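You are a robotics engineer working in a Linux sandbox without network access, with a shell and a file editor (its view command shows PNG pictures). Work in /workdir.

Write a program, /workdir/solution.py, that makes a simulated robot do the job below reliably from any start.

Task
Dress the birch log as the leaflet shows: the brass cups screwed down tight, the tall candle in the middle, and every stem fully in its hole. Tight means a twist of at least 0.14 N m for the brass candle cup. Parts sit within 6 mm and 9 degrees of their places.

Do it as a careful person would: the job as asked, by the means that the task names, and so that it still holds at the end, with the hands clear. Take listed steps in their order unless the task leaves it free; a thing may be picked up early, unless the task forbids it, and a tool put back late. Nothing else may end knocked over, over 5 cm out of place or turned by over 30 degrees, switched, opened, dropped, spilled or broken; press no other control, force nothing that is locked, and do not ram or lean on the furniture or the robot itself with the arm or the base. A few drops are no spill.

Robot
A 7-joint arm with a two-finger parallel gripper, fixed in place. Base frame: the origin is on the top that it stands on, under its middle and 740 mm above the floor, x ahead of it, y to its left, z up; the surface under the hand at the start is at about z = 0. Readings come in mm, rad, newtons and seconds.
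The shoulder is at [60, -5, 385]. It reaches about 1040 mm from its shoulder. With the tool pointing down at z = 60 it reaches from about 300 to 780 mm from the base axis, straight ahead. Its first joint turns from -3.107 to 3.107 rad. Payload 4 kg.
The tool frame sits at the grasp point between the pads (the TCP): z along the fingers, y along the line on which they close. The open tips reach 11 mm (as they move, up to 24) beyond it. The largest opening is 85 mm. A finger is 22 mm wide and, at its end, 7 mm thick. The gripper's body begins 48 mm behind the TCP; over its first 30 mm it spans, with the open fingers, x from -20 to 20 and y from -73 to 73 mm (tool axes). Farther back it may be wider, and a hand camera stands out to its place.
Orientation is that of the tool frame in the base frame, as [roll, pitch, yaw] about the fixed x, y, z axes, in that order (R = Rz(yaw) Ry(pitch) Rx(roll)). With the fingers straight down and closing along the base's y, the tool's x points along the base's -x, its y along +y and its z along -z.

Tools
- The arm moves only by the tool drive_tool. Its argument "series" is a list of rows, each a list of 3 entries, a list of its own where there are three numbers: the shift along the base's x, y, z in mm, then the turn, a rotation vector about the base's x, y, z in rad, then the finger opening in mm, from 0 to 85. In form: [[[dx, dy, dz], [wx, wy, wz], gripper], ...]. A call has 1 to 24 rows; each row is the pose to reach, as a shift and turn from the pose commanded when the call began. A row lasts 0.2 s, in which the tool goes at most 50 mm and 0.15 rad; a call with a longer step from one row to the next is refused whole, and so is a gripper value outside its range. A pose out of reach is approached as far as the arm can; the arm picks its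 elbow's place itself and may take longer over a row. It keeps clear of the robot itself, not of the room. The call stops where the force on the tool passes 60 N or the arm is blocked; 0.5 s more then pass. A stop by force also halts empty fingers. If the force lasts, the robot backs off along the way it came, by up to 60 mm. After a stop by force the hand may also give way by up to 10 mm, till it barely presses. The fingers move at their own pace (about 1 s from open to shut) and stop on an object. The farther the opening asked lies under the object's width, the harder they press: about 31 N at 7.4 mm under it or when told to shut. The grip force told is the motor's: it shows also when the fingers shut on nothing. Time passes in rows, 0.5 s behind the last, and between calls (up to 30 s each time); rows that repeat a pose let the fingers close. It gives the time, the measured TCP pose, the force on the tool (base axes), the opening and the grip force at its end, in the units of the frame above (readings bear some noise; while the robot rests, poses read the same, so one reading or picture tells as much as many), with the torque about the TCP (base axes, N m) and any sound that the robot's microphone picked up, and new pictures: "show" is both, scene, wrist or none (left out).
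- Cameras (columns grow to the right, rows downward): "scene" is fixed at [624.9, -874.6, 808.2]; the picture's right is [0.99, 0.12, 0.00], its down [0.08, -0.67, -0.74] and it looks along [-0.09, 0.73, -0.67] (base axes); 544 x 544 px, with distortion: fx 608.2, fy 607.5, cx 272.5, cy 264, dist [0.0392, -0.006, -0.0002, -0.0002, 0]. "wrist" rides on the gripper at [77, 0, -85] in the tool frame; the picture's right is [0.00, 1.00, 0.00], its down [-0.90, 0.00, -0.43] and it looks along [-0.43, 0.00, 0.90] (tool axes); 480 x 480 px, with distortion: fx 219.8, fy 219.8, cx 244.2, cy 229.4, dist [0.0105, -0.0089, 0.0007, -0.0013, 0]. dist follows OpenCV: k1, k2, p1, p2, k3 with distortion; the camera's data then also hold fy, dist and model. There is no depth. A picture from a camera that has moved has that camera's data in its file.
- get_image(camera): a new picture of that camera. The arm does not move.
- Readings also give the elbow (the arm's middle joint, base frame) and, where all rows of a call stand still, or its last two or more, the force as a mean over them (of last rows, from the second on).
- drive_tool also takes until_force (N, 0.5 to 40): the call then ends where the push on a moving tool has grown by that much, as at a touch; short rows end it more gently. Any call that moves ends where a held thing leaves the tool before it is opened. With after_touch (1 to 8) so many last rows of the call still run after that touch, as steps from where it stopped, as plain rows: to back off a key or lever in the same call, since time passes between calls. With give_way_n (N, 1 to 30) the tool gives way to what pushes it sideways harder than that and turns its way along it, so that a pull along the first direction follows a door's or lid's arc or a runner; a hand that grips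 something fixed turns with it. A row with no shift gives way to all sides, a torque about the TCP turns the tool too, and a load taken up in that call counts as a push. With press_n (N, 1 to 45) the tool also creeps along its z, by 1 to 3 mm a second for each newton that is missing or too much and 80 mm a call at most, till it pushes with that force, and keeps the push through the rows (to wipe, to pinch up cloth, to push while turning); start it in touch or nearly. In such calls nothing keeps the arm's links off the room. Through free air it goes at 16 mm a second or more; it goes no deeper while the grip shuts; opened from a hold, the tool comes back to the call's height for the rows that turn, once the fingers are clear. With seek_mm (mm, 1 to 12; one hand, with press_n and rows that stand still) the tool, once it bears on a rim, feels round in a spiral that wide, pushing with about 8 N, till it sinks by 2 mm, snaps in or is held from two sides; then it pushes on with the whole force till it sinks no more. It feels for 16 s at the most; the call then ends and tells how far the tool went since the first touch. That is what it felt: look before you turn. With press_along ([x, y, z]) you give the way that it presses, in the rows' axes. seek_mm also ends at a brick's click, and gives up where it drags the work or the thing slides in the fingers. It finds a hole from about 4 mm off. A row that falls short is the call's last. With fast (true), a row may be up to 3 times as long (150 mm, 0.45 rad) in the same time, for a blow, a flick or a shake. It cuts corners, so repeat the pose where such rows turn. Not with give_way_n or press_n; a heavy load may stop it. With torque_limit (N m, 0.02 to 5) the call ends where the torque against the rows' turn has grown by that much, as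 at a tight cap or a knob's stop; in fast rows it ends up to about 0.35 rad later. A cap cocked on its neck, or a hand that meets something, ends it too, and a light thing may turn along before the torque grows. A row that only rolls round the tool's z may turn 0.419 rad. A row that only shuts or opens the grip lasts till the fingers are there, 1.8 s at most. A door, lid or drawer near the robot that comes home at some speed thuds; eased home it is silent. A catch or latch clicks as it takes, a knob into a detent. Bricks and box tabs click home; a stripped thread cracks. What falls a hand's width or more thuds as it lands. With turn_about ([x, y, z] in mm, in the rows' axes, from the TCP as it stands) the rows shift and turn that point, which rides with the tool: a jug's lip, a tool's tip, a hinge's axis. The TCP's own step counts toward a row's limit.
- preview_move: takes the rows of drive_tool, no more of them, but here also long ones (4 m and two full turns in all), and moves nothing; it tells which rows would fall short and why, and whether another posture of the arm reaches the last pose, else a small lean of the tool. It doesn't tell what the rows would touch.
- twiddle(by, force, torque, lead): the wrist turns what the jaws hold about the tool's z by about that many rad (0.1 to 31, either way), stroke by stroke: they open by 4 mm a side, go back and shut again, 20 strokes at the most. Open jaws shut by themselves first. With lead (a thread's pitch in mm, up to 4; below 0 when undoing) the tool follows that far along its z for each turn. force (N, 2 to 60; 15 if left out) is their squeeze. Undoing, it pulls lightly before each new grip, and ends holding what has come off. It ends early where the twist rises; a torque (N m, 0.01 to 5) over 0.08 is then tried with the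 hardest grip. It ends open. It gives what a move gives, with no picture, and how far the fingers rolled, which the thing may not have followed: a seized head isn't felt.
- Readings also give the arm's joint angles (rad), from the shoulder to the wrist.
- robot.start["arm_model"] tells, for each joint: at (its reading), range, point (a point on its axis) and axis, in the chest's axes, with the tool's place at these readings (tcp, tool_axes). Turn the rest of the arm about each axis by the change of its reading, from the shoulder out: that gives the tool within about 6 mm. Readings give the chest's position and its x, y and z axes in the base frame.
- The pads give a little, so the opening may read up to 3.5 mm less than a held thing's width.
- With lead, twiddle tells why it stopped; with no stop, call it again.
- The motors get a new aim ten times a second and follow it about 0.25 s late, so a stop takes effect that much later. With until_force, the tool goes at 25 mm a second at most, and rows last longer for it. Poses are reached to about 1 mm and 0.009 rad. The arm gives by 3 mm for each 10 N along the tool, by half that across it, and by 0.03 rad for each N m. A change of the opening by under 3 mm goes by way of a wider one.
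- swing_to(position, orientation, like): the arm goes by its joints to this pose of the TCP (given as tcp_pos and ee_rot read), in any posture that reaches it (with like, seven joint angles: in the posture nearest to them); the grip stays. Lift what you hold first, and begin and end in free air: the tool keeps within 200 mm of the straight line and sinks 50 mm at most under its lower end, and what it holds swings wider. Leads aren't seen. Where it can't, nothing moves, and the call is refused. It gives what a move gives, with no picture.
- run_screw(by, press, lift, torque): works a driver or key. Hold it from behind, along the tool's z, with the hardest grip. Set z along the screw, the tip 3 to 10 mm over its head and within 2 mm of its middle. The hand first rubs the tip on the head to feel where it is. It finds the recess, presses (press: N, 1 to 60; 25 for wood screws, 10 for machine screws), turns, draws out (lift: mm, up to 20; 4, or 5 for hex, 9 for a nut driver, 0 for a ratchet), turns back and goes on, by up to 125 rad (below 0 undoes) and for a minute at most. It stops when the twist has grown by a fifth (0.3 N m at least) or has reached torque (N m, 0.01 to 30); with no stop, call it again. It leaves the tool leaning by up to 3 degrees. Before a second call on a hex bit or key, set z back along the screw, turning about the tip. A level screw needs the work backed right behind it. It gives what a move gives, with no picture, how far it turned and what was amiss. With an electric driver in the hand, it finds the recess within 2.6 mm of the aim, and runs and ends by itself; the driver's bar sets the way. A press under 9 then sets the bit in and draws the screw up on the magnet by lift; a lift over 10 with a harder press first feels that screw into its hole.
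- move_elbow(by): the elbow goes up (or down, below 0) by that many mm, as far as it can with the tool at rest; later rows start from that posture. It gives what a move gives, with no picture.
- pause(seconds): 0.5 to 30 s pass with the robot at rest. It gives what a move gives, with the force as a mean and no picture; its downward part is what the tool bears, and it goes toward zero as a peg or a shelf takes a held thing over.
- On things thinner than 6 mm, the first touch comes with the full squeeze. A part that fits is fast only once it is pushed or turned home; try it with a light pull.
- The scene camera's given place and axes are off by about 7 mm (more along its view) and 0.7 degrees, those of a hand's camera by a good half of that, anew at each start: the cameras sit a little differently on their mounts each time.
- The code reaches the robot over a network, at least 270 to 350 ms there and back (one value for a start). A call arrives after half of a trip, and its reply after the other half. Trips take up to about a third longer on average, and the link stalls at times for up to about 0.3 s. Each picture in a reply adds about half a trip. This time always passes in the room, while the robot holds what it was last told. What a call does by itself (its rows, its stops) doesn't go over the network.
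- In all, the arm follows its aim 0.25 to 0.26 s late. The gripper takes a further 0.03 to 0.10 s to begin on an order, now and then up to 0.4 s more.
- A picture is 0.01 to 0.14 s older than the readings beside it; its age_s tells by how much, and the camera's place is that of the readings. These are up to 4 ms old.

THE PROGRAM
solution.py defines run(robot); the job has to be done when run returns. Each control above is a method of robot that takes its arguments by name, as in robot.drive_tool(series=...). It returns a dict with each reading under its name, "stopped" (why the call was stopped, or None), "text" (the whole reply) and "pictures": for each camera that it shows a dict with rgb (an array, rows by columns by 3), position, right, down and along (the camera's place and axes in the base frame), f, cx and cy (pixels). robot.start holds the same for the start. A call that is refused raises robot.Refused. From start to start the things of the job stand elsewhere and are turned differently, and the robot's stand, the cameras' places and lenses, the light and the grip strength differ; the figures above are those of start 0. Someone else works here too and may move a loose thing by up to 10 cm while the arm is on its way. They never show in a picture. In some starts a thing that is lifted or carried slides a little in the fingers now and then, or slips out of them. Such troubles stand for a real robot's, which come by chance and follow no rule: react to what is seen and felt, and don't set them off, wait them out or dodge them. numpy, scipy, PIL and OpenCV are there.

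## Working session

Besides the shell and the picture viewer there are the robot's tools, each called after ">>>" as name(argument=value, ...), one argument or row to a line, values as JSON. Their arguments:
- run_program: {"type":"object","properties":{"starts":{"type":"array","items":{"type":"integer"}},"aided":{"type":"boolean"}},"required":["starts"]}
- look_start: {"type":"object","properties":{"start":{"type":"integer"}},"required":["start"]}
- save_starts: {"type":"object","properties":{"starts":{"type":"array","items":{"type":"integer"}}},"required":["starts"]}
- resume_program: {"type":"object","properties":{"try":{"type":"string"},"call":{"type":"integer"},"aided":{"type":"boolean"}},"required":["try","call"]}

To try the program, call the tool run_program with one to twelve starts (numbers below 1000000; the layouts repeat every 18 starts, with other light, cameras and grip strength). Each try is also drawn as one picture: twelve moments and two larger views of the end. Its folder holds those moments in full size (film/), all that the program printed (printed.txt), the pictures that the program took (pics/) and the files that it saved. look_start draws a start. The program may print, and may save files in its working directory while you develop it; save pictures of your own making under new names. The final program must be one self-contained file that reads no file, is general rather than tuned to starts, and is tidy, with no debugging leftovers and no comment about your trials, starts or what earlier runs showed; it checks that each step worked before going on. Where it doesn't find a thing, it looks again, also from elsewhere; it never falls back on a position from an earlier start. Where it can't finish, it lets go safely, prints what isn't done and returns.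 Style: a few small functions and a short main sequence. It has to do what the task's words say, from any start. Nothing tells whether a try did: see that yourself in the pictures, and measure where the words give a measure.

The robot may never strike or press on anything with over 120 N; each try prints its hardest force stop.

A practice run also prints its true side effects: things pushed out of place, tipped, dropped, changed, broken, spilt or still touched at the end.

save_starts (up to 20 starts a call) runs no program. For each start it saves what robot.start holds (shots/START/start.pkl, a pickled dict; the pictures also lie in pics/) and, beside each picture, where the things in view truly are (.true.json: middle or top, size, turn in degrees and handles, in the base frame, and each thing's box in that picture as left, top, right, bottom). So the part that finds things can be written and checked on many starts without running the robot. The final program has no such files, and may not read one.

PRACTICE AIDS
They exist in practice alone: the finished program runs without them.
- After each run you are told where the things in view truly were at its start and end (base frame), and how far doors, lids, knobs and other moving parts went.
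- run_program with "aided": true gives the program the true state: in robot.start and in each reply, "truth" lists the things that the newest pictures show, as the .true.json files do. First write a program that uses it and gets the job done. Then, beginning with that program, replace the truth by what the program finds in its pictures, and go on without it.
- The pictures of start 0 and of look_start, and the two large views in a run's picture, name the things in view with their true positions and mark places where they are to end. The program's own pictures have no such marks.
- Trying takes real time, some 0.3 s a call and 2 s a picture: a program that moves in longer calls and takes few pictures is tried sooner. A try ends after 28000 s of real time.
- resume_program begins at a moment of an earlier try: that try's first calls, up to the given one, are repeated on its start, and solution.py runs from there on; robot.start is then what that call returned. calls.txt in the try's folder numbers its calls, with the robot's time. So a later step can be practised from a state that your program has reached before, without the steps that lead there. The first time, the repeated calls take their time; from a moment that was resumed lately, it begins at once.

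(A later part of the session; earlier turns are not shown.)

```bash
cd /workdir && cat src/p0_shapes.py src/p2_planner.py
```

```text
"""Dress the birch log as the leaflet shows. Lengths are in mm, in the base frame unless noted."""
from dataclasses import dataclass

import cv2
import numpy as np
from scipy import ndimage
from scipy.optimize import least_squares
from scipy.spatial.transform import Rotation

X, Y, Z = np.eye(3)
RANDOM = np.random.default_rng(0)


class Failed(Exception):
    """A step did not work."""


# ---------------------------------------------------------------- geometry

def norm(v):
    return np.linalg.norm(v, axis=-1)


def dot(a, b):
    return (a * b).sum(-1, keepdims=True)


def unit(v):
    return v / (norm(v)[..., None] + 1e-9)


def turn(axis, angle):
    """Rotation matrices about one axis, for any array of angles."""
    vectors = np.multiply.outer(angle, axis)
    return Rotation.from_rotvec(vectors.reshape(-1, 3)).as_matrix().reshape(*vectors.shape, 3)


def frame(z, hint):
    """The frame with this z whose x is nearest to the hint."""
    x = unit(hint - z * (z @ hint) + 1e-6 * np.cross(z, [1, 2, 3]))
    return np.array([x, np.cross(z, x), z]).T


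def leaning(degrees, towards):
    return np.cos(np.radians(degrees)) * Z + np.sin(np.radians(degrees)) * towards


def placed(pose, points):
    """Points of a thing that stands at pose (x, y, yaw), in the base frame."""
    pose = np.asarray(pose)
    return points @ turn(Z, -pose[..., 2]) + (pose * [1, 1, 0])[..., None, :]


def local(pose, points):
    return (points - pose * [1, 1, 0]) @ turn(Z, pose[2])


# ---------------------------------------------------------------- the things

@dataclass
class Shape:
    """A part that is round about its axis. Stations count from the end that goes in first."""
    colour: str
    profile: list       # (station, radius) of the body
    stem: str           # colour of the stem, which reaches up to the body
    middle: float       # station where it is gripped
    width: float        # width there
    rest: tuple         # tilt in degrees and height of the tip when it lies on the table
    brittle: bool = False

    @property
    def bulk(self):
        """The profile with the needles, scales and petals that stand out of it."""
        return np.array(self.profile) + [0, 1.8 * bool(self.stem)]


STEM_RADIUS = 2.9
SHAPES = {
    'cup': Shape('brass', [(0, 11), (10.5, 19), (12, 19), (34, 14.3)], '', 25, 29, (102, 21)),
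    'tall candle': Shape('red', [(0, 10.3), (118, 10.3), (130, 2.5)], '', 100, 21, (90, 10.3)),
    'short candle': Shape('red', [(0, 10.3), (78, 10.3), (90, 2.5)], '', 63, 21, (90, 10.3)),
    'pine': Shape('green', [(45, 3), (53, 11), (65, 19.3), (79, 21.8), (94, 20.3), (113, 8.5), (118.5, 1)],
                  'brown', 80, 48, (89, 23)),
    'berry': Shape('red', [(48.5, 3.5), (52.5, 11.3), (58, 16), (66, 17.3), (74, 15.4), (80, 11), (84, 3.5)],
                   'brown', 66, 37, (77, 3)),
    'cone': Shape('brown', [(42, 9.5), (48.5, 15), (57, 17), (70, 15.4), (84, 9), (91, 2)],
                  'brown', 58, 37.6, (108, 36), brittle=True),
    'rose': Shape('white', [(43, 9), (49.5, 15.2), (57.5, 19.5), (71, 22.6), (79, 20.5), (85, 10)],
                  'green', 62, 49, (72, 3)),
}

LOG_TOP, LOG_HALF, FLAT_HALF, LOG_RADIUS, LOG_AXIS = 75.2, 165, 26.5, 48, 35
HOLE_DEPTH, STUD_TOP, CUP_SEAT, SOCKET_DEPTH = 28, 85, 76, 20
HOLDER_HALF, HOLDER_TOP, SOCKET_FLOOR = 101, 32, 8
LEAFLET_HALF, LEAFLET_TOP, LEAFLET_DEEP, LEAFLET_LEAN = 210, 266, 190, 30


@dataclass(eq=False)
class Part:
    kind: str
    tip: np.ndarray
    axis: np.ndarray
    sunk: bool = False  # its tip is hidden in a hole

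    @property
    def shape(self):
        return SHAPES[self.kind]

    @property
    def middle(self):
        return self.tip + self.shape.middle * self.axis

    def moved(self, shift, rot=np.eye(3)):
        return Part(self.kind, shift + rot @ self.tip, rot @ self.axis)

    def seen_from(self, position, rot):
        return self.moved(-rot.T @ position, rot.T)

    def distance(self, points):
        """Distance of points from the part's surface, below zero inside it."""
        station = (points - self.tip) @ self.axis
        radius = np.sqrt(np.maximum(np.square(points - self.tip).sum(-1) - station ** 2, 0))
        normals = np.array([f(np.linspace(0, np.pi, 13)) for f in (np.cos, np.sin)])
        body = (np.stack([station, radius], -1) @ normals - (self.shape.bulk @ normals).max(0)).max(-1)
        beyond = station - station.clip(0, self.shape.middle)
        return np.minimum(body, np.hypot(radius, beyond) - STEM_RADIUS)


def seat(kind, mouth, axis=Z):
    return Part(kind, np.array(mouth, float), axis)


# The leaflet's steps in their order. Each seat is the mouth and axis of a hole, stud or cup, in
# the log's frame: x runs along the log and the five front holes face -y.
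SEATS = (
    [seat('cup', (x, 0, STUD_TOP)) for x in (0, -88, 88)]
    + [seat('pine', (142 * side, 0, LOG_TOP), leaning(40, side * X)) for side in (-1, 1)]
    + [seat('pine', (x, 30.7, 71.9), leaning(40, Y)) for x in (-50, 50)]
    + [seat(kind, (x, -33.8, 69.1), leaning(45, -Y)) for kind, x in
       [('rose', 0), ('cone', -56), ('cone', 56), ('berry', -110), ('berry', 110)]]
    + [seat(kind, (x, 0, CUP_SEAT + 34)) for kind, x in
       [('tall candle', 0), ('short candle', -88), ('short candle', 88)]])
HOLES = [s for s in SEATS if s.shape.stem]


def depth_of(seat):
    return HOLE_DEPTH if seat.shape.stem else STUD_TOP - CUP_SEAT if seat.kind == 'cup' else SOCKET_DEPTH


def home_of(seat):
    """A part that sits fully home in its seat."""
    return seat.moved(-depth_of(seat) * seat.axis)


def on_log(log, part):
    return part.moved(log * [1, 1, 0], turn(Z, log[2]))


# ---------------------------------------------------------------- the hand

CAMERA = np.array([77.0, 0, -85])


def finger_reach(gap):
    """How far the fingertips stand beyond the TCP."""
    return np.sqrt(57.5 ** 2 - (gap / 2 - 5.5) ** 2) - 33


def finger_blocks(gap):
    """The fingers and the palm as blocks of eight corners in the tool frame, from the tips back."""
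    end, y = finger_reach(gap), gap / 2
    cuts = [(end, y, y + 7.7, 11), (end - 6, y, y + 7.7, 11), (end - 7, y, y + 13.7, 11),
            (end - 37, y, y + 13.7, 11), (end - 45, y, y + 31, 13.5),
            (-48, min(y + 5, 30), max(y + 31, 52), 19), (-49, 0, max(y + 31, 52), 19),
            (-68, 0, max(y + 28, 63), 19), (-98, 0, max(y + 22, 42), 19)]
    return np.array([[(sx * half, side * edge, z) for z, *edges, half in pair for edge in edges for sx in (-1, 1)]
                     for pair in zip(cuts, cuts[1:]) for side in (-1, 1)])


# ---------------------------------------------------------------- the room

def box_distance(points, low, high):
    outside = np.maximum(np.array(low) - points, points - np.array(high))
    return norm(np.maximum(outside, 0)) + np.minimum(outside.max(-1), 0)


def post_distance(points, x, y, radius, top):
    return np.maximum(norm(points[..., :2] - (x, y)) - radius, points[..., 2] - top)


def log_distance(points):
    """Distance from the log, for points in its own frame."""
    x, y, z = np.moveaxis(points, -1, 0)
    return np.maximum.reduce([np.hypot(y, z - LOG_AXIS) - LOG_RADIUS, z - LOG_TOP, abs(x) - LOG_HALF])


def nearest(parts, points):
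    distances = np.full(points.shape[:-1], 150.0)
    for part in parts:
        close = np.square(points - part.middle).sum(-1) < 220 ** 2
        distances[close] = np.minimum(distances[close], part.distance(points[close]))
    return distances


def in_sight(parts, eye, points):
    """Which of the points no part hides from eye."""
    return nearest(parts, points + np.linspace(0.02, 0.9, 30)[:, None, None] * (eye - points)).min(0) > 2


class Room:
    """What stands where. Poses are (x, y, yaw)."""

    def __init__(self):
        self.log = self.holder = self.rack = self.leaflet = self.table = self.table_half = None
        self.loose = []     # parts that lie about
        self.done = []      # seats that have their part

    def fixed_distance(self, points, floor=0):
        """Distance of points from the table, the robot's stand and the big things."""
        distances = [points[..., 2] - floor, box_distance(points, (-90, -130, 55), (120, 215, 100)),
                     post_distance(points, 0, 0, 105, 100), post_distance(points, 60, 0, 55, 440),
                     post_distance(points, -58, 168, 45, 2000)]
        if self.leaflet is None:
            return np.minimum.reduce(distances + [points[..., 2] - LEAFLET_TOP, 680 - norm(points[..., :2])])
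        x, y, z = np.moveaxis(local(self.leaflet, points), -1, 0)
        face = z * np.sin(np.radians(LEAFLET_LEAN)) - (y + 5) * np.cos(np.radians(LEAFLET_LEAN))
        half = HOLDER_HALF
        distances += [self.table_half[1] - local(self.table, points)[..., 1],
                      np.maximum.reduce([abs(x) - LEAFLET_HALF, face, z - LEAFLET_TOP]),
                      log_distance(local(self.log, points)),
                      box_distance(local(self.holder, points), (-half, -half, 0), (half, half, HOLDER_TOP))]
        if self.rack is not None:
            distances.append(box_distance(local(self.rack, points), (-78, -23, 0), (78, 23, 28)))
        return np.minimum.reduce(distances)

    def table_margin(self, points):
        return (self.table_half - abs(local(self.table, points)[..., :2])).min(-1)

    def over_holder(self, point):
        return abs(local(self.holder, point)[:2]).max() < HOLDER_HALF

    def foot_height(self, part):
        """How high an upright part stands: cups stand on things, stems and candles in their holes."""
        if part.kind == 'cup':
            over_log = (abs(local(self.log, part.middle)[:2]) < (LOG_HALF, FLAT_HALF)).all()
            return LOG_TOP if over_log else HOLDER_TOP * self.over_holder(part.middle)
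        off_rack = self.rack is not None and norm(local(self.rack, part.tip)[:2]) > 105
        return 0 if 'candle' in part.kind and off_rack else SOCKET_FLOOR

    def mounted(self, but=None):
        return [on_log(self.log, home_of(seat)) for seat in self.done if seat is not but]

    def distance(self, points, but=None, floor=0):
        """Distance of points from everything, but for one loose part or the part in one seat."""
        parts = [part for part in self.loose if part is not but] + self.mounted(but)
        return np.minimum(self.fixed_distance(points, floor), nearest(parts, points))


# ---------------------------------------------------------------- the arm's postures

SHOULDER, UPPER_ARM, FOREARM, HAND = np.array([60, 0, 384.8]), 420.8, 314.4, 309.5
JOINT_AXES = np.array([Z, Y, -Z, Y, -Z, Y, -Z])
JOINT_LIMITS = np.array([3.05, 2.2, 3.05, 2.53, 3.05, 2.04, 3.05])
SWIVELS = np.radians(np.repeat(np.arange(-60, 61, 10), 2))


def forward(joints):
    """Elbow, wrist, TCP and tool rotation for rows of joint angles."""
    rot, points = np.eye(3), [SHOULDER]
    for k, length in enumerate([0, UPPER_ARM, 0, FOREARM, 0, HAND, 0]):
        rot = rot @ turn(JOINT_AXES[k], joints[..., k])
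        points += [points[-1] + length * rot[..., 2]] if length else []
    return *points[1:], rot @ turn(Z, np.pi)


def postures(position, rot):
    """Joint angles for a tool pose, one row for each elbow swivel and wrist bend, and their ease."""
    wrist = position - HAND * rot[:, 2] - SHOULDER
    span, towards = min(norm(wrist), UPPER_ARM + FOREARM - 0.01), unit(wrist)
    bend = np.arccos(np.clip((span ** 2 - UPPER_ARM ** 2 - FOREARM ** 2) / (2 * UPPER_ARM * FOREARM), -1, 1))
    rise = np.arctan2(FOREARM * np.sin(bend), UPPER_ARM + FOREARM * np.cos(bend))
    aside = np.stack([np.cos(SWIVELS), np.sin(SWIVELS)], -1) @ frame(towards, Z).T[:2]
    elbow = np.cos(rise) * towards + np.sin(rise) * aside
    ahead, flip = np.sign(elbow[:, :2] @ wrist[:2]), np.resize([1, -1], len(SWIVELS))
    q1, q2 = np.arctan2(ahead * elbow[:, 1], ahead * elbow[:, 0]), ahead * np.arccos(elbow[:, 2])
    upper = turn(Z, q1) @ turn(Y, q2)
    forearm = np.einsum('nij,ni->nj', upper, wrist - UPPER_ARM * elbow)
    q3 = -np.arctan2(forearm[:, 1], forearm[:, 0])
    rest = (upper @ turn(-Z, q3) @ turn(Y, bend)).transpose(0, 2, 1) @ rot @ turn(Z, np.pi)
    joints = np.stack([q1, q2, q3, np.full_like(q1, bend), -np.arctan2(flip * rest[:, 1, 2], flip * rest[:, 0, 2]),
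                       flip * np.arccos(rest[:, 2, 2].clip(-1, 1)),
                       -np.arctan2(flip * rest[:, 2, 1], -flip * rest[:, 2, 0])], -1)
    ease = np.minimum((JOINT_LIMITS - abs(joints)).min(1), np.minimum(0.1 + abs(joints[:, 5]), bend - 0.2))
    ease -= abs(joints[:, 4]) > np.where(flip > 0, 2.2, 0.95)
    return joints, np.minimum(ease, 0.4) - 0.1 * abs(SWIVELS) - 0.02 * abs(joints[:, [2, 4, 6]]).sum(1) * (ease > 0.2)


def arm_clearance(room, joints):
    elbow, wrist, _, _ = forward(joints)
    along = np.linspace(0, 1, 5)[:, None, None]
    points = np.concatenate([elbow + along * (wrist - elbow), elbow + 0.6 * along * (SHOULDER - elbow)])
    return room.fixed_distance(points).min(0) - 48


def best_posture(room, positions, rot):
    """The easiest way to hold rot at all these positions: its ease and the joints at the last one."""
    joints, ease = map(np.array, zip(*[postures(position, rot) for position in positions]))
    ease = ease.min(0) - (abs(np.diff(joints, axis=0)).max((0, 2), initial=0) > 1.2)
    clear = np.min([arm_clearance(room, rows) for rows in joints], 0)
    ease -= 0.005 * np.maximum(45 - clear, 0) + (clear < 10)
    return ease.max(), joints[-1, ease.argmax()]


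# ---------------------------------------------------------------- keeping clear

def hand_points(gap):
    """Points on the hand in the tool frame, and the room that each of them needs."""
    blocks = finger_blocks(gap).reshape(-1, 2, 2, 2, 3)
    three = np.array([[1, 0], [0.5, 0.5], [0, 1]])
    fingers = np.unique(np.einsum('ai,cj,nibjd->nabcd', three, three, blocks).reshape(-1, 3).round(1), axis=0)
    body = ([(0, 0, z, 42) for z in range(-115, -320, -28)]
            + [(x, 0, -98, 22) for x in (45, 65, 83)] + [(-42, y, z, 20) for y in (-10, 10) for z in (-92, -110)]
            + [(x, y, -149, 20) for x in (40, 64) for y in (-32, 0, 32)])
    body = np.array(body, float)
    return np.r_[fingers, body[:, :3]], np.r_[4 * ramp(-fingers[:, 2], 15, 50), body[:, 3]]


def hand_clearance(room, positions, rots, gap, but=None, hold=None):
    """How far the hand, and what it holds, stays from everything in each of these poses."""
    points, radii = hand_points(gap)
    if hold:
        stations, sizes = np.r_[[(0, STEM_RADIUS)], hold.shape.bulk].T
        points, radii = np.r_[points, hold.tip + np.outer(stations, hold.axis)], np.r_[radii, sizes]
    points = positions[..., None, :] + points @ np.swapaxes(rots, -1, -2)
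    return (room.distance(points, but, floor=-3) - radii).min(-1)


def polar(position, rot, joints):
    """A tool pose as azimuth, radius, height, lean (3) and roll, with the roll wound as the joints are."""
    offset = position - SHOULDER
    azimuth = np.arctan2(offset[1], offset[0])
    rot = turn(Z, -azimuth) @ rot
    lean = unit(np.cross(-Z, rot[:, 2])) * np.arccos(np.clip(-rot[2, 2], -1, 1))
    rest = (turn(lean, 1) @ frame(-Z, X)).T @ rot
    wound = -joints[6] - joints[4] * np.cos(joints[5])
    roll = wound + (np.arctan2(rest[1, 0], rest[0, 0]) - wound + np.pi) % (2 * np.pi) - np.pi
    return np.r_[azimuth, norm(offset[:2]), offset[2], lean, roll]


def route(room, start, goal, gap, hold):
    """Tool poses from start to goal, as polar gives them. The path bows up and inward as far as needed."""
    count = int(max(abs(goal - start) * [(start[1] + goal[1]) / 70, 1 / 35, 1 / 35, 9, 9, 9, 8])) + 3
    along = np.linspace(0, 1, count)[:, None]
    line, bow, routes = start + along * (goal - start), np.sqrt(np.sin(np.pi * along).clip(0)), []
    for rise, pull in ((0, 0), (50, 0), (50, 0.5), (100, 0.5), (100, 1), (160, 1)):
        path = line + bow * (pull * ([0, 420, 0, 0, 0, 0, 0] - line) * [0, 1, 0, 0.5, 0.5, 0.5, 0] + [0, 0, rise, 0, 0, 0, 0])
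        around = turn(Z, path[:, 0])
        positions = SHOULDER + path[:, 1:2] * around[:, :, 0] + path[:, 2:3] * Z
        rots = around @ Rotation.from_rotvec(path[:, 3:6]).as_matrix() @ frame(-Z, X) @ turn(Z, path[:, 6])
        span = norm(positions - HAND * rots[:, :, 2] - SHOULDER)
        clear = np.minimum.reduce([hand_clearance(room, positions, rots, gap, hold=hold), span - 215, 765 - span])
        routes.append((clear.min(), positions, rots))
        if clear.min() > min(40, clear[0] - 3, clear[-1] - 3):
            return positions, rots
    return max(routes, key=lambda option: option[0])[1:]


# ---------------------------------------------------------------- choosing grips

BACK_OFF, ABOVE, UPRIGHT = 65, 130, (0, 0)
ROLLS = np.radians(np.arange(0, 360, 10))


@dataclass
class Reach:
    """A tool pose to work at, with the way there from above."""
    score: float
    position: np.ndarray = None
    rot: np.ndarray = None
    gap: float = 0
    hover: np.ndarray = None
    top: np.ndarray = None
    joints: np.ndarray = None


def make_hold(kind, angle, bite, skew=0):
    """A part in the tool frame. At angle 0 it points along the fingers, at 90 towards the camera."""
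    shape, angle, skew = SHAPES[kind], np.radians(angle), np.radians(skew)
    axis = -np.array([np.sin(angle) * np.cos(skew), np.sin(skew), np.cos(angle) * np.cos(skew)])
    return Part(kind, (finger_reach(shape.width) - bite) * Z - shape.middle * axis, axis)


def aligned(hold, target, rot):
    """The tool pose nearest to rot that brings the held part to target."""
    axis = rot @ hold.axis
    swing = np.cross(axis, target.axis)
    rot = turn(unit(swing), np.arctan2(norm(swing), axis @ target.axis)) @ rot
    return target.tip - rot @ hold.tip, rot


def reach(room, hold, target, gaps, but=None, entry=None):
    """The best way to have the hand where hold coincides with target.

    gaps are the openings to choose from, the widest first. The hand comes and goes along its
    fingers; with entry, it comes that way with the part.
    """
    rots = frame(target.axis, Z) @ turn(Z, ROLLS) @ frame(hold.axis, Z).T
    rots = rots[rots[:, 2, 2] < -0.35]
    if not len(rots):
        return Reach(-99)
    positions, back = target.tip - rots @ hold.tip, -rots[:, :, 2]
    comfort = 5 * (back[:, 2] - 1) - 4 * abs(rots[:, 2, 1]) * (entry is None)
    shut = hand_clearance(room, positions, rots, hold.shape.width, but)
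    best = Reach(-99)
    for k in np.argsort(-np.minimum(shut, 8) - comfort):
        if min(shut[k], 8) + comfort[k] < best.score or shut[k] < -6:
            break
        position, rot = positions[k], rots[k]
        hover = position + (BACK_OFF * back[k] if entry is None else entry)
        top = np.r_[hover[:2], max(hover[2] + 0.6 * ABOVE, 290 if entry is not None else 230)]
        way = np.r_[np.linspace(position, position + BACK_OFF * back[k], 5), np.linspace(position, hover, 3),
                    np.linspace(hover, top, 5)]
        ease, joints = best_posture(room, [position, hover, top], rot)
        for narrower, gap in enumerate(gaps if ease > 0.05 else []):
            clear = min(hand_clearance(room, way, rot, gap, but).min(), shut[k], 8)
            score = clear + 2 * min(clear - 3, 0) + comfort[k] + 12 * (ease - 0.4) - 1.2 * narrower
            if score > best.score:
                best = Reach(score, position, rot, gap, hover, top, joints)
            if clear >= 7:
                break
    return best


def reach_to_take(room, hold, part, but=None):
    width = hold.shape.width + 45 * abs(hold.axis[1]) * (hold.kind in ('pine', 'cone'))
    return reach(room, hold, part, [min(width + spare, 85) for spare in (24, 15, 9)], but or part)


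def reach_to_mount(room, hold, seat):
    home = on_log(room.log, home_of(seat))
    gaps = [hold.shape.width + spare for spare in (12, 7, 4)]
    return reach(room, hold, home, gaps, seat, (depth_of(seat) + 25) * home.axis)


def reach_to_leave(room, hold, spot, but=None):
    return reach(room, hold, spot, [min(hold.shape.width + 24 + 45 * abs(hold.axis[1]), 85)], but, 50 * Z)


def mounting_holds(room, seat):
    """The holds that suit a seat, with the merit of each."""
    angles = [0] if seat.kind == 'cup' else [30, 40, 50, 60, 70] if seat.shape.stem else [0, 20, 40, 60]
    bites = [9] if seat.kind == 'cup' else [11, 7] if seat.shape.stem else [11, 2]
    holds = [(make_hold(seat.kind, angle, bite), 0.3 * (bite - 11) - 0.06 * max(angle - 45 * bool(seat.shape.stem), 0))
             for angle in angles for bite in bites]
    return [(hold, merit + min(reach_to_mount(room, hold, seat).score - 2, 3)) for hold, merit in holds]


def direct_grip(room, part, holds, but=None):
    """The best grip on a part by which it can be mounted: its score, the hold and the reach."""
    best = max(merit for _, merit in holds)
    options = [(hold, merit - best, reach_to_take(room, hold, part, but)) for hold, merit in holds if merit > best - 9]
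    return max(((take.score + merit, hold, take) for hold, merit, take in options), key=lambda option: option[0])


def resting_spots(room, kind, rest, but=None):
    """Poses in which a part could be left on free table, the roomiest places first."""
    cells = GROUND[::4, ::4][room.table_margin(GROUND[::4, ::4]) > 130]
    merit = np.minimum(room.distance(cells + 25 * Z, but, floor=-999), 120) - 0.2 * abs(norm(cells) - 500)
    tilt, height = rest
    for _ in range(5):
        centre = cells[merit.argmax()]
        merit = np.where(norm(cells - centre) < 70, -999, merit)
        for yaw in np.radians([0, 45, -45, 90, -90, 135, -135, 180] if tilt else [0]):
            axis = leaning(tilt, turn(Z, yaw) @ unit(-centre))
            yield Part(kind, (centre - 0.7 * SHAPES[kind].middle * axis) * [1, 1, 0] + height * Z, axis)


def moving_grip(room, part, holds):
    """A grip by which a part can be moved to where it is easy to take: score, hold, reach, spot."""
    skews = (0, 25, -25, 50, -50) if part.shape.stem else (0,)
    takes = []
    for skew in skews:
        for angle in np.arange(-150, 181, 15):
            for bite in (11, 6, 2) if part.kind != 'cup' else (5, 2) if angle else (9, 5):
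                hold = make_hold(part.kind, angle, bite, skew)
                take = reach_to_take(room, hold, part)
                takes.append((take.score + 0.4 * (bite - 11) - 0.1 * abs(skew) - (angle < 0), hold, take))
                if take.score > 3 or take.rot is None:
                    break
        if skew <= 0 and max(option[0] for option in takes) > 0:
            break
    takes = sorted(takes, key=lambda option: -option[0])[:8]
    best = (-99, None, None, None)
    upturned = part.kind == 'cup' and part.axis[2] < -0.7
    stands = not part.shape.stem and (part.sunk or part.kind == 'cup' and not upturned)
    for spot in resting_spots(room, part.kind, UPRIGHT if stands else part.shape.rest, part):
        later = 3 if upturned else direct_grip(room, spot, holds, part)[0]
        for score, hold, take in takes:
            if min(score, later) > best[0] + 0.5:
                total = min(score, later, reach_to_leave(room, hold, spot, part).score + 2)
                best = max(best, (total, hold, take, spot), key=lambda option: option[0])
        if best[0] > min(takes[0][0] - 1, 2):
            break
    return best
```

```bash
cd /workdir && cat src/p3_robot.py
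```

```text
# ---------------------------------------------------------------- the robot

class Arm:
    """The robot's controls, in absolute poses."""

    def __init__(self, robot):
        self.robot, self.mount, self.gap = robot, np.zeros(6), 85
        self.hold = None    # the part in the hand, in the tool frame
        self.taken = None   # the same, as it lay in the fingers when it was gripped or last slid
        self.note(robot.start)

    def note(self, reading):
        """Take in a reply. Tells why the call was stopped, if it was."""
        self.reading, self.joints = reading, np.array(reading['joint angles'])
        self.position, self.rot = tool_pose(reading)
        if self.hold and reading['gripper_force'] < 0.4 and self.squeeze() < 0.25:
            kind, self.hold = self.hold.kind, None
            raise Failed(f'the {kind} slipped out of the fingers')
        return reading['stopped']

    def look(self):
        self.note({**self.reading, **self.robot.get_image(camera='wrist')})
        return View(self.reading, self.mount)

    def grip(self, gap):
        self.gap = float(gap)
        self.note(self.robot.drive_tool(series=[[[0, 0, 0], [0, 0, 0], self.gap]] * 2))

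    def squeeze(self):
        return np.mean([self.robot.pause(seconds=0.5)['gripper_force'] for _ in range(3)])

    def clasp(self, shape):
        """Close the fingers on a part, on a brittle one by ever so little. Tells whether they hold it."""
        if not shape.brittle:
            self.grip(shape.width - 5.5)
            if self.reading['gripper_force'] < 13:
                self.grip(shape.width - 9)
            return self.reading['gripper_force'] > 7
        gap, touched = shape.width + 2, False
        while gap > shape.width - 2.5:
            self.grip(gap + 6)
            self.grip(gap)
            force = self.squeeze() if self.reading['gripper_force'] > 0.15 else 0
            if force > 1.5:
                return True
            touched |= force > 0.3
            gap -= 0.05 if touched else 0.25
        return False

    def follow(self, positions, rots, touch=None):
        """Go through these poses, one to a row. Tells whether the arm was stopped on the way."""
        guard = {'until_force': touch} if touch else {}
        for chunk in np.array_split(np.arange(len(positions)), (len(positions) + 23) // 24):
            rows = [[(positions[k] - self.position).tolist(),
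                     Rotation.from_matrix(rots[k] @ self.rot.T).as_rotvec().tolist(), self.gap] for k in chunk]
            if self.note(self.robot.drive_tool(series=rows, **guard)):
                return True
        return False

    def through(self, positions, rots, step=42, touch=None):
        """Go through these poses in straight lines, step mm to a row at the most."""
        points, turns = [self.position], [self.rot]
        for position, rot in zip(positions, rots):
            spin = Rotation.from_matrix(rot @ turns[-1].T).as_rotvec()
            along = np.linspace(0, 1, int(max(norm(position - points[-1]) / step, norm(spin) / 0.135)) + 2)[1:]
            points.extend(points[-1] + np.outer(along, position - points[-1]))
            turns.extend(turn(spin, along) @ turns[-1])
        return self.follow(points[1:], turns[1:], touch)

    def drive(self, *stops, rot=None, step=42, touch=None):
        return self.through(stops, [self.rot if rot is None else rot] * len(stops), step, touch)

    def settle(self, position, rot, touch=None):
        """Go to a nearby pose as exactly as the arm can."""
        for _ in range(3):
            if self.drive(position, rot=rot, step=15, touch=touch):
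                raise Failed('something is in the way')
            if norm(self.position - position) < 0.9:
                break

    def rise(self):
        if self.position[2] < 220:
            self.drive(np.r_[self.position[:2], 230])

    def travel(self, room, position, rot, joints):
        """Go to a pose in free air."""
        self.rise()
        start, goal = polar(self.position, self.rot, self.joints), polar(position, rot, joints)
        positions, rots = route(room, start, goal, self.reading['finger_gap'], self.hold)
        if self.through(positions[1:], rots[1:]):
            raise Failed('the arm was stopped on its way')
        sag = forward(joints)[0][2] - self.reading['elbow'][2]
        if sag > 50:
            self.note(self.robot.move_elbow(by=sag))

    def go_above(self, room, plan):
        self.travel(room, plan.top, plan.rot, plan.joints)


# ---------------------------------------------------------------- looking

def hover_at(arm, room, position, side, lean=0):
    """Take the hand to position, pointing down, with the camera on this side of it."""
    position = np.r_[position[:2] * max(1, 340 / norm(position[:2])), position[2]]
    side = unit(side * [1, 1, 0])
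    rot = frame(-leaning(lean, -side), side)
    arm.travel(room, position, rot, best_posture(room, [position], rot)[1])


def hover_over(arm, room, seat, rot):
    hover_at(arm, room, np.r_[on_log(room.log, home_of(seat)).middle[:2], 290], rot @ CAMERA)


def survey(arm, room, shift=0):
    """Look the whole table over, and find the log and all parts that are not yet mounted."""
    arm.grip(85)
    rings = [(azimuth, 340, 0) for azimuth in range(-50, 116, 33)] + [(azimuth, 470, 27) for azimuth in range(95, -56, -25)]
    views = []
    for azimuth, radius, lean in rings:
        position = turn(Z, np.radians(azimuth + shift)) @ [radius, 0, 345]
        hover_at(arm, room, position, position, lean)
        views.append(arm.look())
    if room.log is None:
        log = search_log(room, views)[0]
        fits = [fit_log_holes(log + Z * half_turn, views, HOLES, arm.mount, 1, (12, 6, 3, 2)) for half_turn in (0, np.pi)]
        log, mount, seen = max(fits, key=lambda result: len(result[2]))
        if len(seen) < 12:
            raise Failed('the log is not in sight')
        room.log, arm.mount = log, mount
        views = [View(view.reading, mount) for view in views]
    else:
        locate_log(arm, room, views)
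    read_table(views, room, [seat.kind for seat in SEATS if seat not in room.done])
    return views


def calibrate(arm, room, views):
    """Find the camera's true mount from close pictures of the log's holes."""
    for along, twist in ((-60, -1), (0, 0), (60, 1)):
        side = turn(Z, twist) @ unit(room.log * [1, 1, 0])
        hover_at(arm, room, placed(room.log, np.array([[along, 0, 175]]))[0] - 10 * side, side)
        views = views + [arm.look()]
    room.log, arm.mount, _ = fit_log_holes(room.log, views, HOLES, arm.mount, 1, (4, 2, 1.5))


def locate_log(arm, room, views):
    """Measure the log again if the pictures show enough of it, and search for it if it has gone."""
    held = [arm.hold.moved(arm.position, arm.rot)] if arm.hold else []
    log, contrast, most = fit_log(room.log, room, views, LOG_PLAY, held)
    if most < 60:
        return
    if contrast < 0.45 * most:
        log, contrast, most = max((log, contrast, most), search_log(room, views, held, log), key=lambda result: result[1])
    if contrast < 0.2 * most:
        raise Failed('the log is not where it was')
    if contrast > 0.45 * most:
        room.log = log


def look_round(arm, room, position, rot, spread):
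    """Pictures from both sides of a pose, as far out as there is room, and then from the pose itself."""
    arm.drive(position, rot=rot)
    views = []
    for side in (1, -1):
        for stop in position + np.outer([side, 0.6 * side], spread * unit(rot[:, 1] * [1, 1, 0])):
            clear = hand_clearance(room, np.linspace(position, stop, 5)[1:], rot, arm.gap).min()
            if clear > 12 and best_posture(room, [position, stop], rot)[0] > 0.05:
                arm.drive(stop, rot=rot, step=30)
                views.append(arm.look())
                break
    arm.drive(position, rot=rot, step=30)
    return views + [arm.look()]


def measure_hold(arm, view):
    """Find how the part lies in the fingers, and tell whether that is known well enough to mount it.

    One picture tells little about depth, so the part counts as unmoved unless it has clearly slid.
    The ragged head of a stem that has slid does not show exactly where its tip is.
    """
    taken = arm.taken.moved(arm.position, arm.rot)
    tilt = (0.05, 0.015, 0.05) if taken.shape.stem else 0.015
    part = fit(taken, [view], (1, 1.5, 0.7), tilt, arm.rot, lambda *pose: np.square(pose[2]).sum(1), (2.0, 0.8))
    other = fit(taken, [view], (5, 1.5, 4), (0.08, 0.2, 0.08), arm.rot, lambda *pose: norm(pose[2]), (3.0, 1.5, 0.8))
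    slid = likeness(other, [view]) > likeness(part, [view]) + 0.22
    if slid:
        part, arm.taken = other, other.seen_from(arm.position, arm.rot)
    arm.hold = part.seen_from(arm.position, arm.rot)
    return likeness(part, [view]) > 0.2 and not (slid and part.shape.stem)


# ---------------------------------------------------------------- taking and leaving

def choose_grip(room, part, holds):
    """Score, hold and reach for a part, and a spot to move it to first if it cannot go straight in."""
    direct = (*direct_grip(room, part, holds), None)
    if direct[0] > 0:
        return direct
    score, *moving = moving_grip(room, part, holds)
    return (min(score, 1) - 3, *moving) if min(score, 1) - 3 > direct[0] else direct


def look_closely(arm, room, part, plan):
    """Measure a loose part from above. Returns the pictures."""
    arm.go_above(room, plan)
    views = look_round(arm, room, plan.top, plan.rot, 80)
    kept = fit_resting(part, views, room, 3)
    station = part.shape.middle if part.shape.stem else part.shape.profile[-1][0] / 2
    score, found = recognise(part.kind, kept.tip + station * kept.axis, views, room)
    if score < likeness(kept, views) + 0.1:
        score, found = likeness(kept, views), kept
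    if score < 0.3:
        raise Failed(f'the {part.kind} is not where it was')
    part.tip, part.axis, part.sunk = found.tip, found.axis, found.sunk
    return views


def grip_at(arm, hold, part, rot):
    """Bring the open fingers round a part and close them on it."""
    position, rot = aligned(hold, part, rot)
    hover, gap = position - BACK_OFF * rot[:, 2], arm.gap
    arm.drive(hover, rot=rot)
    arm.drive(position, rot=rot, step=3, touch=2.5)
    if 1.2 < norm(arm.position - position) < 5:
        arm.drive(position, rot=rot, step=1, touch=2.5)
    if norm(arm.position - position) > 5 or not arm.clasp(part.shape):
        arm.grip(gap)
        arm.drive(hover, step=12)
        raise Failed(f'the fingers did not get the {part.kind}')
    held = part.seen_from(arm.position, arm.rot)
    arm.hold = arm.taken = held.moved(-held.middle[1] * Y)


def take(arm, room, part, hold, plan, views):
    """Measure a loose part from close by, grip it and lift it."""
    arm.grip(plan.gap)
    arm.go_above(room, plan)
    views = views + look_round(arm, room, plan.position - BACK_OFF * plan.rot[:, 2], plan.rot, 55)
    found = fit_resting(part, views[-4:], room, 2)
    if likeness(found, views[-1:]) < 0.25:
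        raise Failed(f'the {part.kind} is not where it was')
    grip_at(arm, hold, found, plan.rot)
    room.loose.remove(part)
    lifted = arm.position + Z * (36 if found.axis[2] > 0.9 else 12)
    arm.drive(lifted, step=6)
    arm.drive(lifted - BACK_OFF * arm.rot[:, 2], plan.top, step=25)


def let_go(arm, gap):
    """Open the fingers and draw them back."""
    arm.hold = None
    arm.grip(gap)
    arm.drive(arm.position - BACK_OFF * arm.rot[:, 2], step=12)


def set_down(arm, room, spot=None):
    """Leave what the hand holds on free table, at spot or wherever there is room."""
    shape = arm.hold.shape
    rests = [shape.rest, (90, shape.width / 2), (60, 3), (35, 3)] if shape.stem else [UPRIGHT, shape.rest, (60, 12)]
    spots = [spot] * bool(spot) + [other for rest in rests for other in resting_spots(room, arm.hold.kind, rest)]
    plans = (reach_to_leave(room, arm.hold, other) for other in spots)
    plan = next((plan for plan in plans if plan.score > -5), None)
    if plan is None:
        raise Failed(f'there is no room to put the {arm.hold.kind} down')
    arm.go_above(room, plan)
    arm.drive(plan.position + 25 * Z, rot=plan.rot)
    arm.drive(plan.position - 8 * Z, rot=plan.rot, step=1.2, touch=1.5)
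    room.loose.append(arm.hold.moved(arm.position, arm.rot))
    let_go(arm, plan.gap)


def fetch(arm, room, seat):
    """Get a part for this seat into the hand, with a grip by which it can be mounted."""
    holds = mounting_holds(room, seat)
    parts = [part for part in room.loose if part.kind == seat.kind]
    if not parts:
        raise Failed(f'no loose {seat.kind} is in sight')
    part = max(parts, key=lambda part: direct_grip(room, part, holds)[0])
    for _ in range(4):
        score, hold, plan, spot = choose_grip(room, part, holds)
        if score > -15:
            views = look_closely(arm, room, part, plan)
            score, hold, plan, spot = choose_grip(room, part, holds)
        if score <= -15:
            break
        take(arm, room, part, hold, plan, views)
        if spot is None:
            return
        set_down(arm, room, spot)
        part = room.loose[-1]
    raise Failed(f'there is no good way to grip the {seat.kind}')


# ---------------------------------------------------------------- mounting

def take_bearings(arm, room):
    view = arm.look()
    locate_log(arm, room, [view])
    if not measure_hold(arm, view):
        raise Failed(f'the {arm.hold.kind} has slid in the fingers')


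def plan_mounting(arm, room, seat):
    plan = reach_to_mount(room, arm.hold, seat)
    if plan.score < -15:
        raise Failed(f'the {seat.kind} cannot be mounted as it is held')
    return plan


def bring_to(arm, room, seat):
    """Carry the held part to just before its seat, and measure both on the way. Returns the plan."""
    hover_over(arm, room, seat, plan_mounting(arm, room, seat).rot)
    take_bearings(arm, room)
    for _ in range(3):
        plan, planned = plan_mounting(arm, room, seat), arm.hold
        arm.go_above(room, plan)
        lookouts = [stop for stop in np.linspace(plan.top, plan.hover, 9)
                    if in_sight(room.mounted(), stop + plan.rot @ CAMERA, planned.moved(stop, plan.rot).tip[None] - 10 * Z)]
        arm.drive(lookouts[-1], rot=plan.rot, step=30)
        take_bearings(arm, room)
        if planned.axis @ arm.hold.axis > np.cos(np.radians(10)):
            arm.drive(plan.hover, rot=plan.rot, step=20)
            return plan
    raise Failed(f'the {seat.kind} keeps sliding in the fingers')


def advance(arm, mouth, depth, force):
    """Line the held part up with a mouth and feel it in by depth. Tells how deep it went."""
    position, rot = aligned(arm.hold, mouth, arm.rot)
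    arm.settle(position + 6 * mouth.axis, rot, 3)
    arm.drive(position - depth * mouth.axis, rot=rot, step=1, touch=force)
    return (position - arm.position) @ mouth.axis


def press_home(arm, axis, way):
    """Push the held part on against this axis till it goes no farther, by way at most. Tells how far it went."""
    start, rot = arm.position, arm.rot
    for _ in range(4):
        before = arm.position
        if not arm.drive(start - way * axis, rot=rot, step=1, touch=3.5) or norm(arm.position - before) < 1:
            break
    return (start - arm.position) @ axis


def push_in(arm, mouth):
    """Put the held stem or candle into its hole. Tells whether it met the bottom where that should be.

    The light grip on a brittle part lets it slide there instead.
    """
    shape, full = mouth.shape, depth_of(mouth)
    depth = advance(arm, mouth, 9, 1.3 if shape.brittle else 2.5)
    if depth > (7 if shape.brittle else 3):
        depth += press_home(arm, mouth.axis, full + 6 - depth)
    if full - (3.5 if shape.stem else 6) < depth < full + (9 if shape.brittle else 4):
        return True
    arm.drive(arm.position + (depth + 25) * mouth.axis, step=4)
    return False


def screw_on(arm, stud):
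    """Set the held cup on its stud and screw it down tight. Tells whether it found the stud."""
    if arm.hold.axis[2] > -np.cos(np.radians(8)) or arm.reading['finger_gap'] > stud.shape.width + 2:
        raise Failed('the cup lies askew in the fingers')
    arm.hold = Part('cup', arm.hold.middle + stud.shape.middle * Z, -Z)
    if not 1 < advance(arm, stud, 12, 3) < 7.8:
        arm.drive(arm.position + 30 * Z, step=6)
        return False
    arm.hold = None
    for _ in range(6):
        stop = arm.note(arm.robot.twiddle(by=8, force=20, torque=0.2, lead=1.25))
        arm.gap = arm.reading['finger_gap']
        if stop:
            break
        if norm((stud.tip - arm.position)[:2]) > 1:
            arm.drive(np.r_[stud.tip[:2], arm.position[2]], step=1, touch=4)
    if 'torque asked' not in str(stop):
        let_go(arm, 55)
        raise Failed('the cup does not get tight')
    return True


def put_in(arm, room, seat):
    """Mount the held part. After a miss, measure anew and aim a little aside. Returns the plan."""
    for aside in (0 * X, X, -X, Y, -Y):
        plan, mouth = bring_to(arm, room, seat), on_log(room.log, seat)
        mouth = mouth.moved(frame(mouth.axis, arm.rot[:, 0]) @ aside * (2.5 if seat.shape.stem else 1.4))
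        if (screw_on if seat.kind == 'cup' else push_in)(arm, mouth):
            return plan
    raise Failed(f'the {seat.kind} does not go into its place')


def seated(room, seat, views):
    """The part in a seat as the pictures show it, how far it stands out and how well it shows."""
    home = on_log(room.log, home_of(seat))
    home.sunk = True
    part = fit(home, views, (1, 1, 5), 0.02, frame(home.axis, X), lambda *pose: np.square(pose[2]).sum(1) / 3, (2.0, 0.9))
    return part, (part.tip - home.tip) @ home.axis, likeness(part, views)


def press_again(arm, room, seat, part, way):
    """Grip a mounted part that stands out, and push it home."""
    hold = max(mounting_holds(room, seat), key=lambda option: option[1])[0]
    plan = reach_to_mount(room, hold, seat)
    if plan.score < -5:
        raise Failed(f'the {seat.kind} stands out, and there is no room to push it home')
    arm.grip(plan.gap)
    arm.go_above(room, plan)
    grip_at(arm, hold, part, plan.rot)
    press_home(arm, part.axis, way)
    let_go(arm, plan.gap)


def mount(arm, room, seat):
    """Fetch and mount the part for a seat, unless it has one; then check from above that it sits."""
    if seat not in room.done:
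        fetch(arm, room, seat)
        let_go(arm, max(put_in(arm, room, seat).gap, arm.gap))
        room.done.append(seat)
    hover_over(arm, room, seat, arm.rot)
    views = look_round(arm, room, arm.position, arm.rot, 70)
    locate_log(arm, room, views)
    part, out, score = seated(room, seat, views)
    if score < 0.25:
        room.done.remove(seat)
        raise Failed(f'the {seat.kind} is not in its place')
    if out > 7.5 and seat.kind != 'cup':
        press_again(arm, room, seat, part, out + 4)


def free_hand(arm, room):
    """Leave on the table what the hand still holds, and rise."""
    if arm.hold:
        if arm.position[2] < 220:
            arm.drive(arm.position + 40 * (arm.rot @ arm.hold.axis), step=8)
        set_down(arm, room)
    arm.rise()


def persist(arm, room, step, *details):
    """Try a step till it works, a few times. After a failure, look the table over from other places."""
    for shift in (None, 0, 12, -12, 6, -6, 9, -9):
        try:
            free_hand(arm, room)
            if shift is not None:
                survey(arm, room, shift)
            step(arm, room, *details)
            return True
        except (Failed, arm.robot.Refused) as trouble:
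            report(trouble)
    return False


def get_to_know(arm, room):
    calibrate(arm, room, survey(arm, room))


def run(robot):
    arm, room = Arm(robot), Room()
    arm.drive(np.r_[arm.position[:2], max(arm.position[2], 350)])
    unfinished = SEATS
    if persist(arm, room, get_to_know):
        for seat in SEATS:
            persist(arm, room, mount, seat)
        unfinished = [seat for seat in SEATS if not persist(arm, room, mount, seat)]
        persist(arm, room, free_hand)
    for seat in unfinished:
        print(f'Not done: the {seat.kind} at {seat.tip[0]:.0f} mm from the middle of the log.')
```

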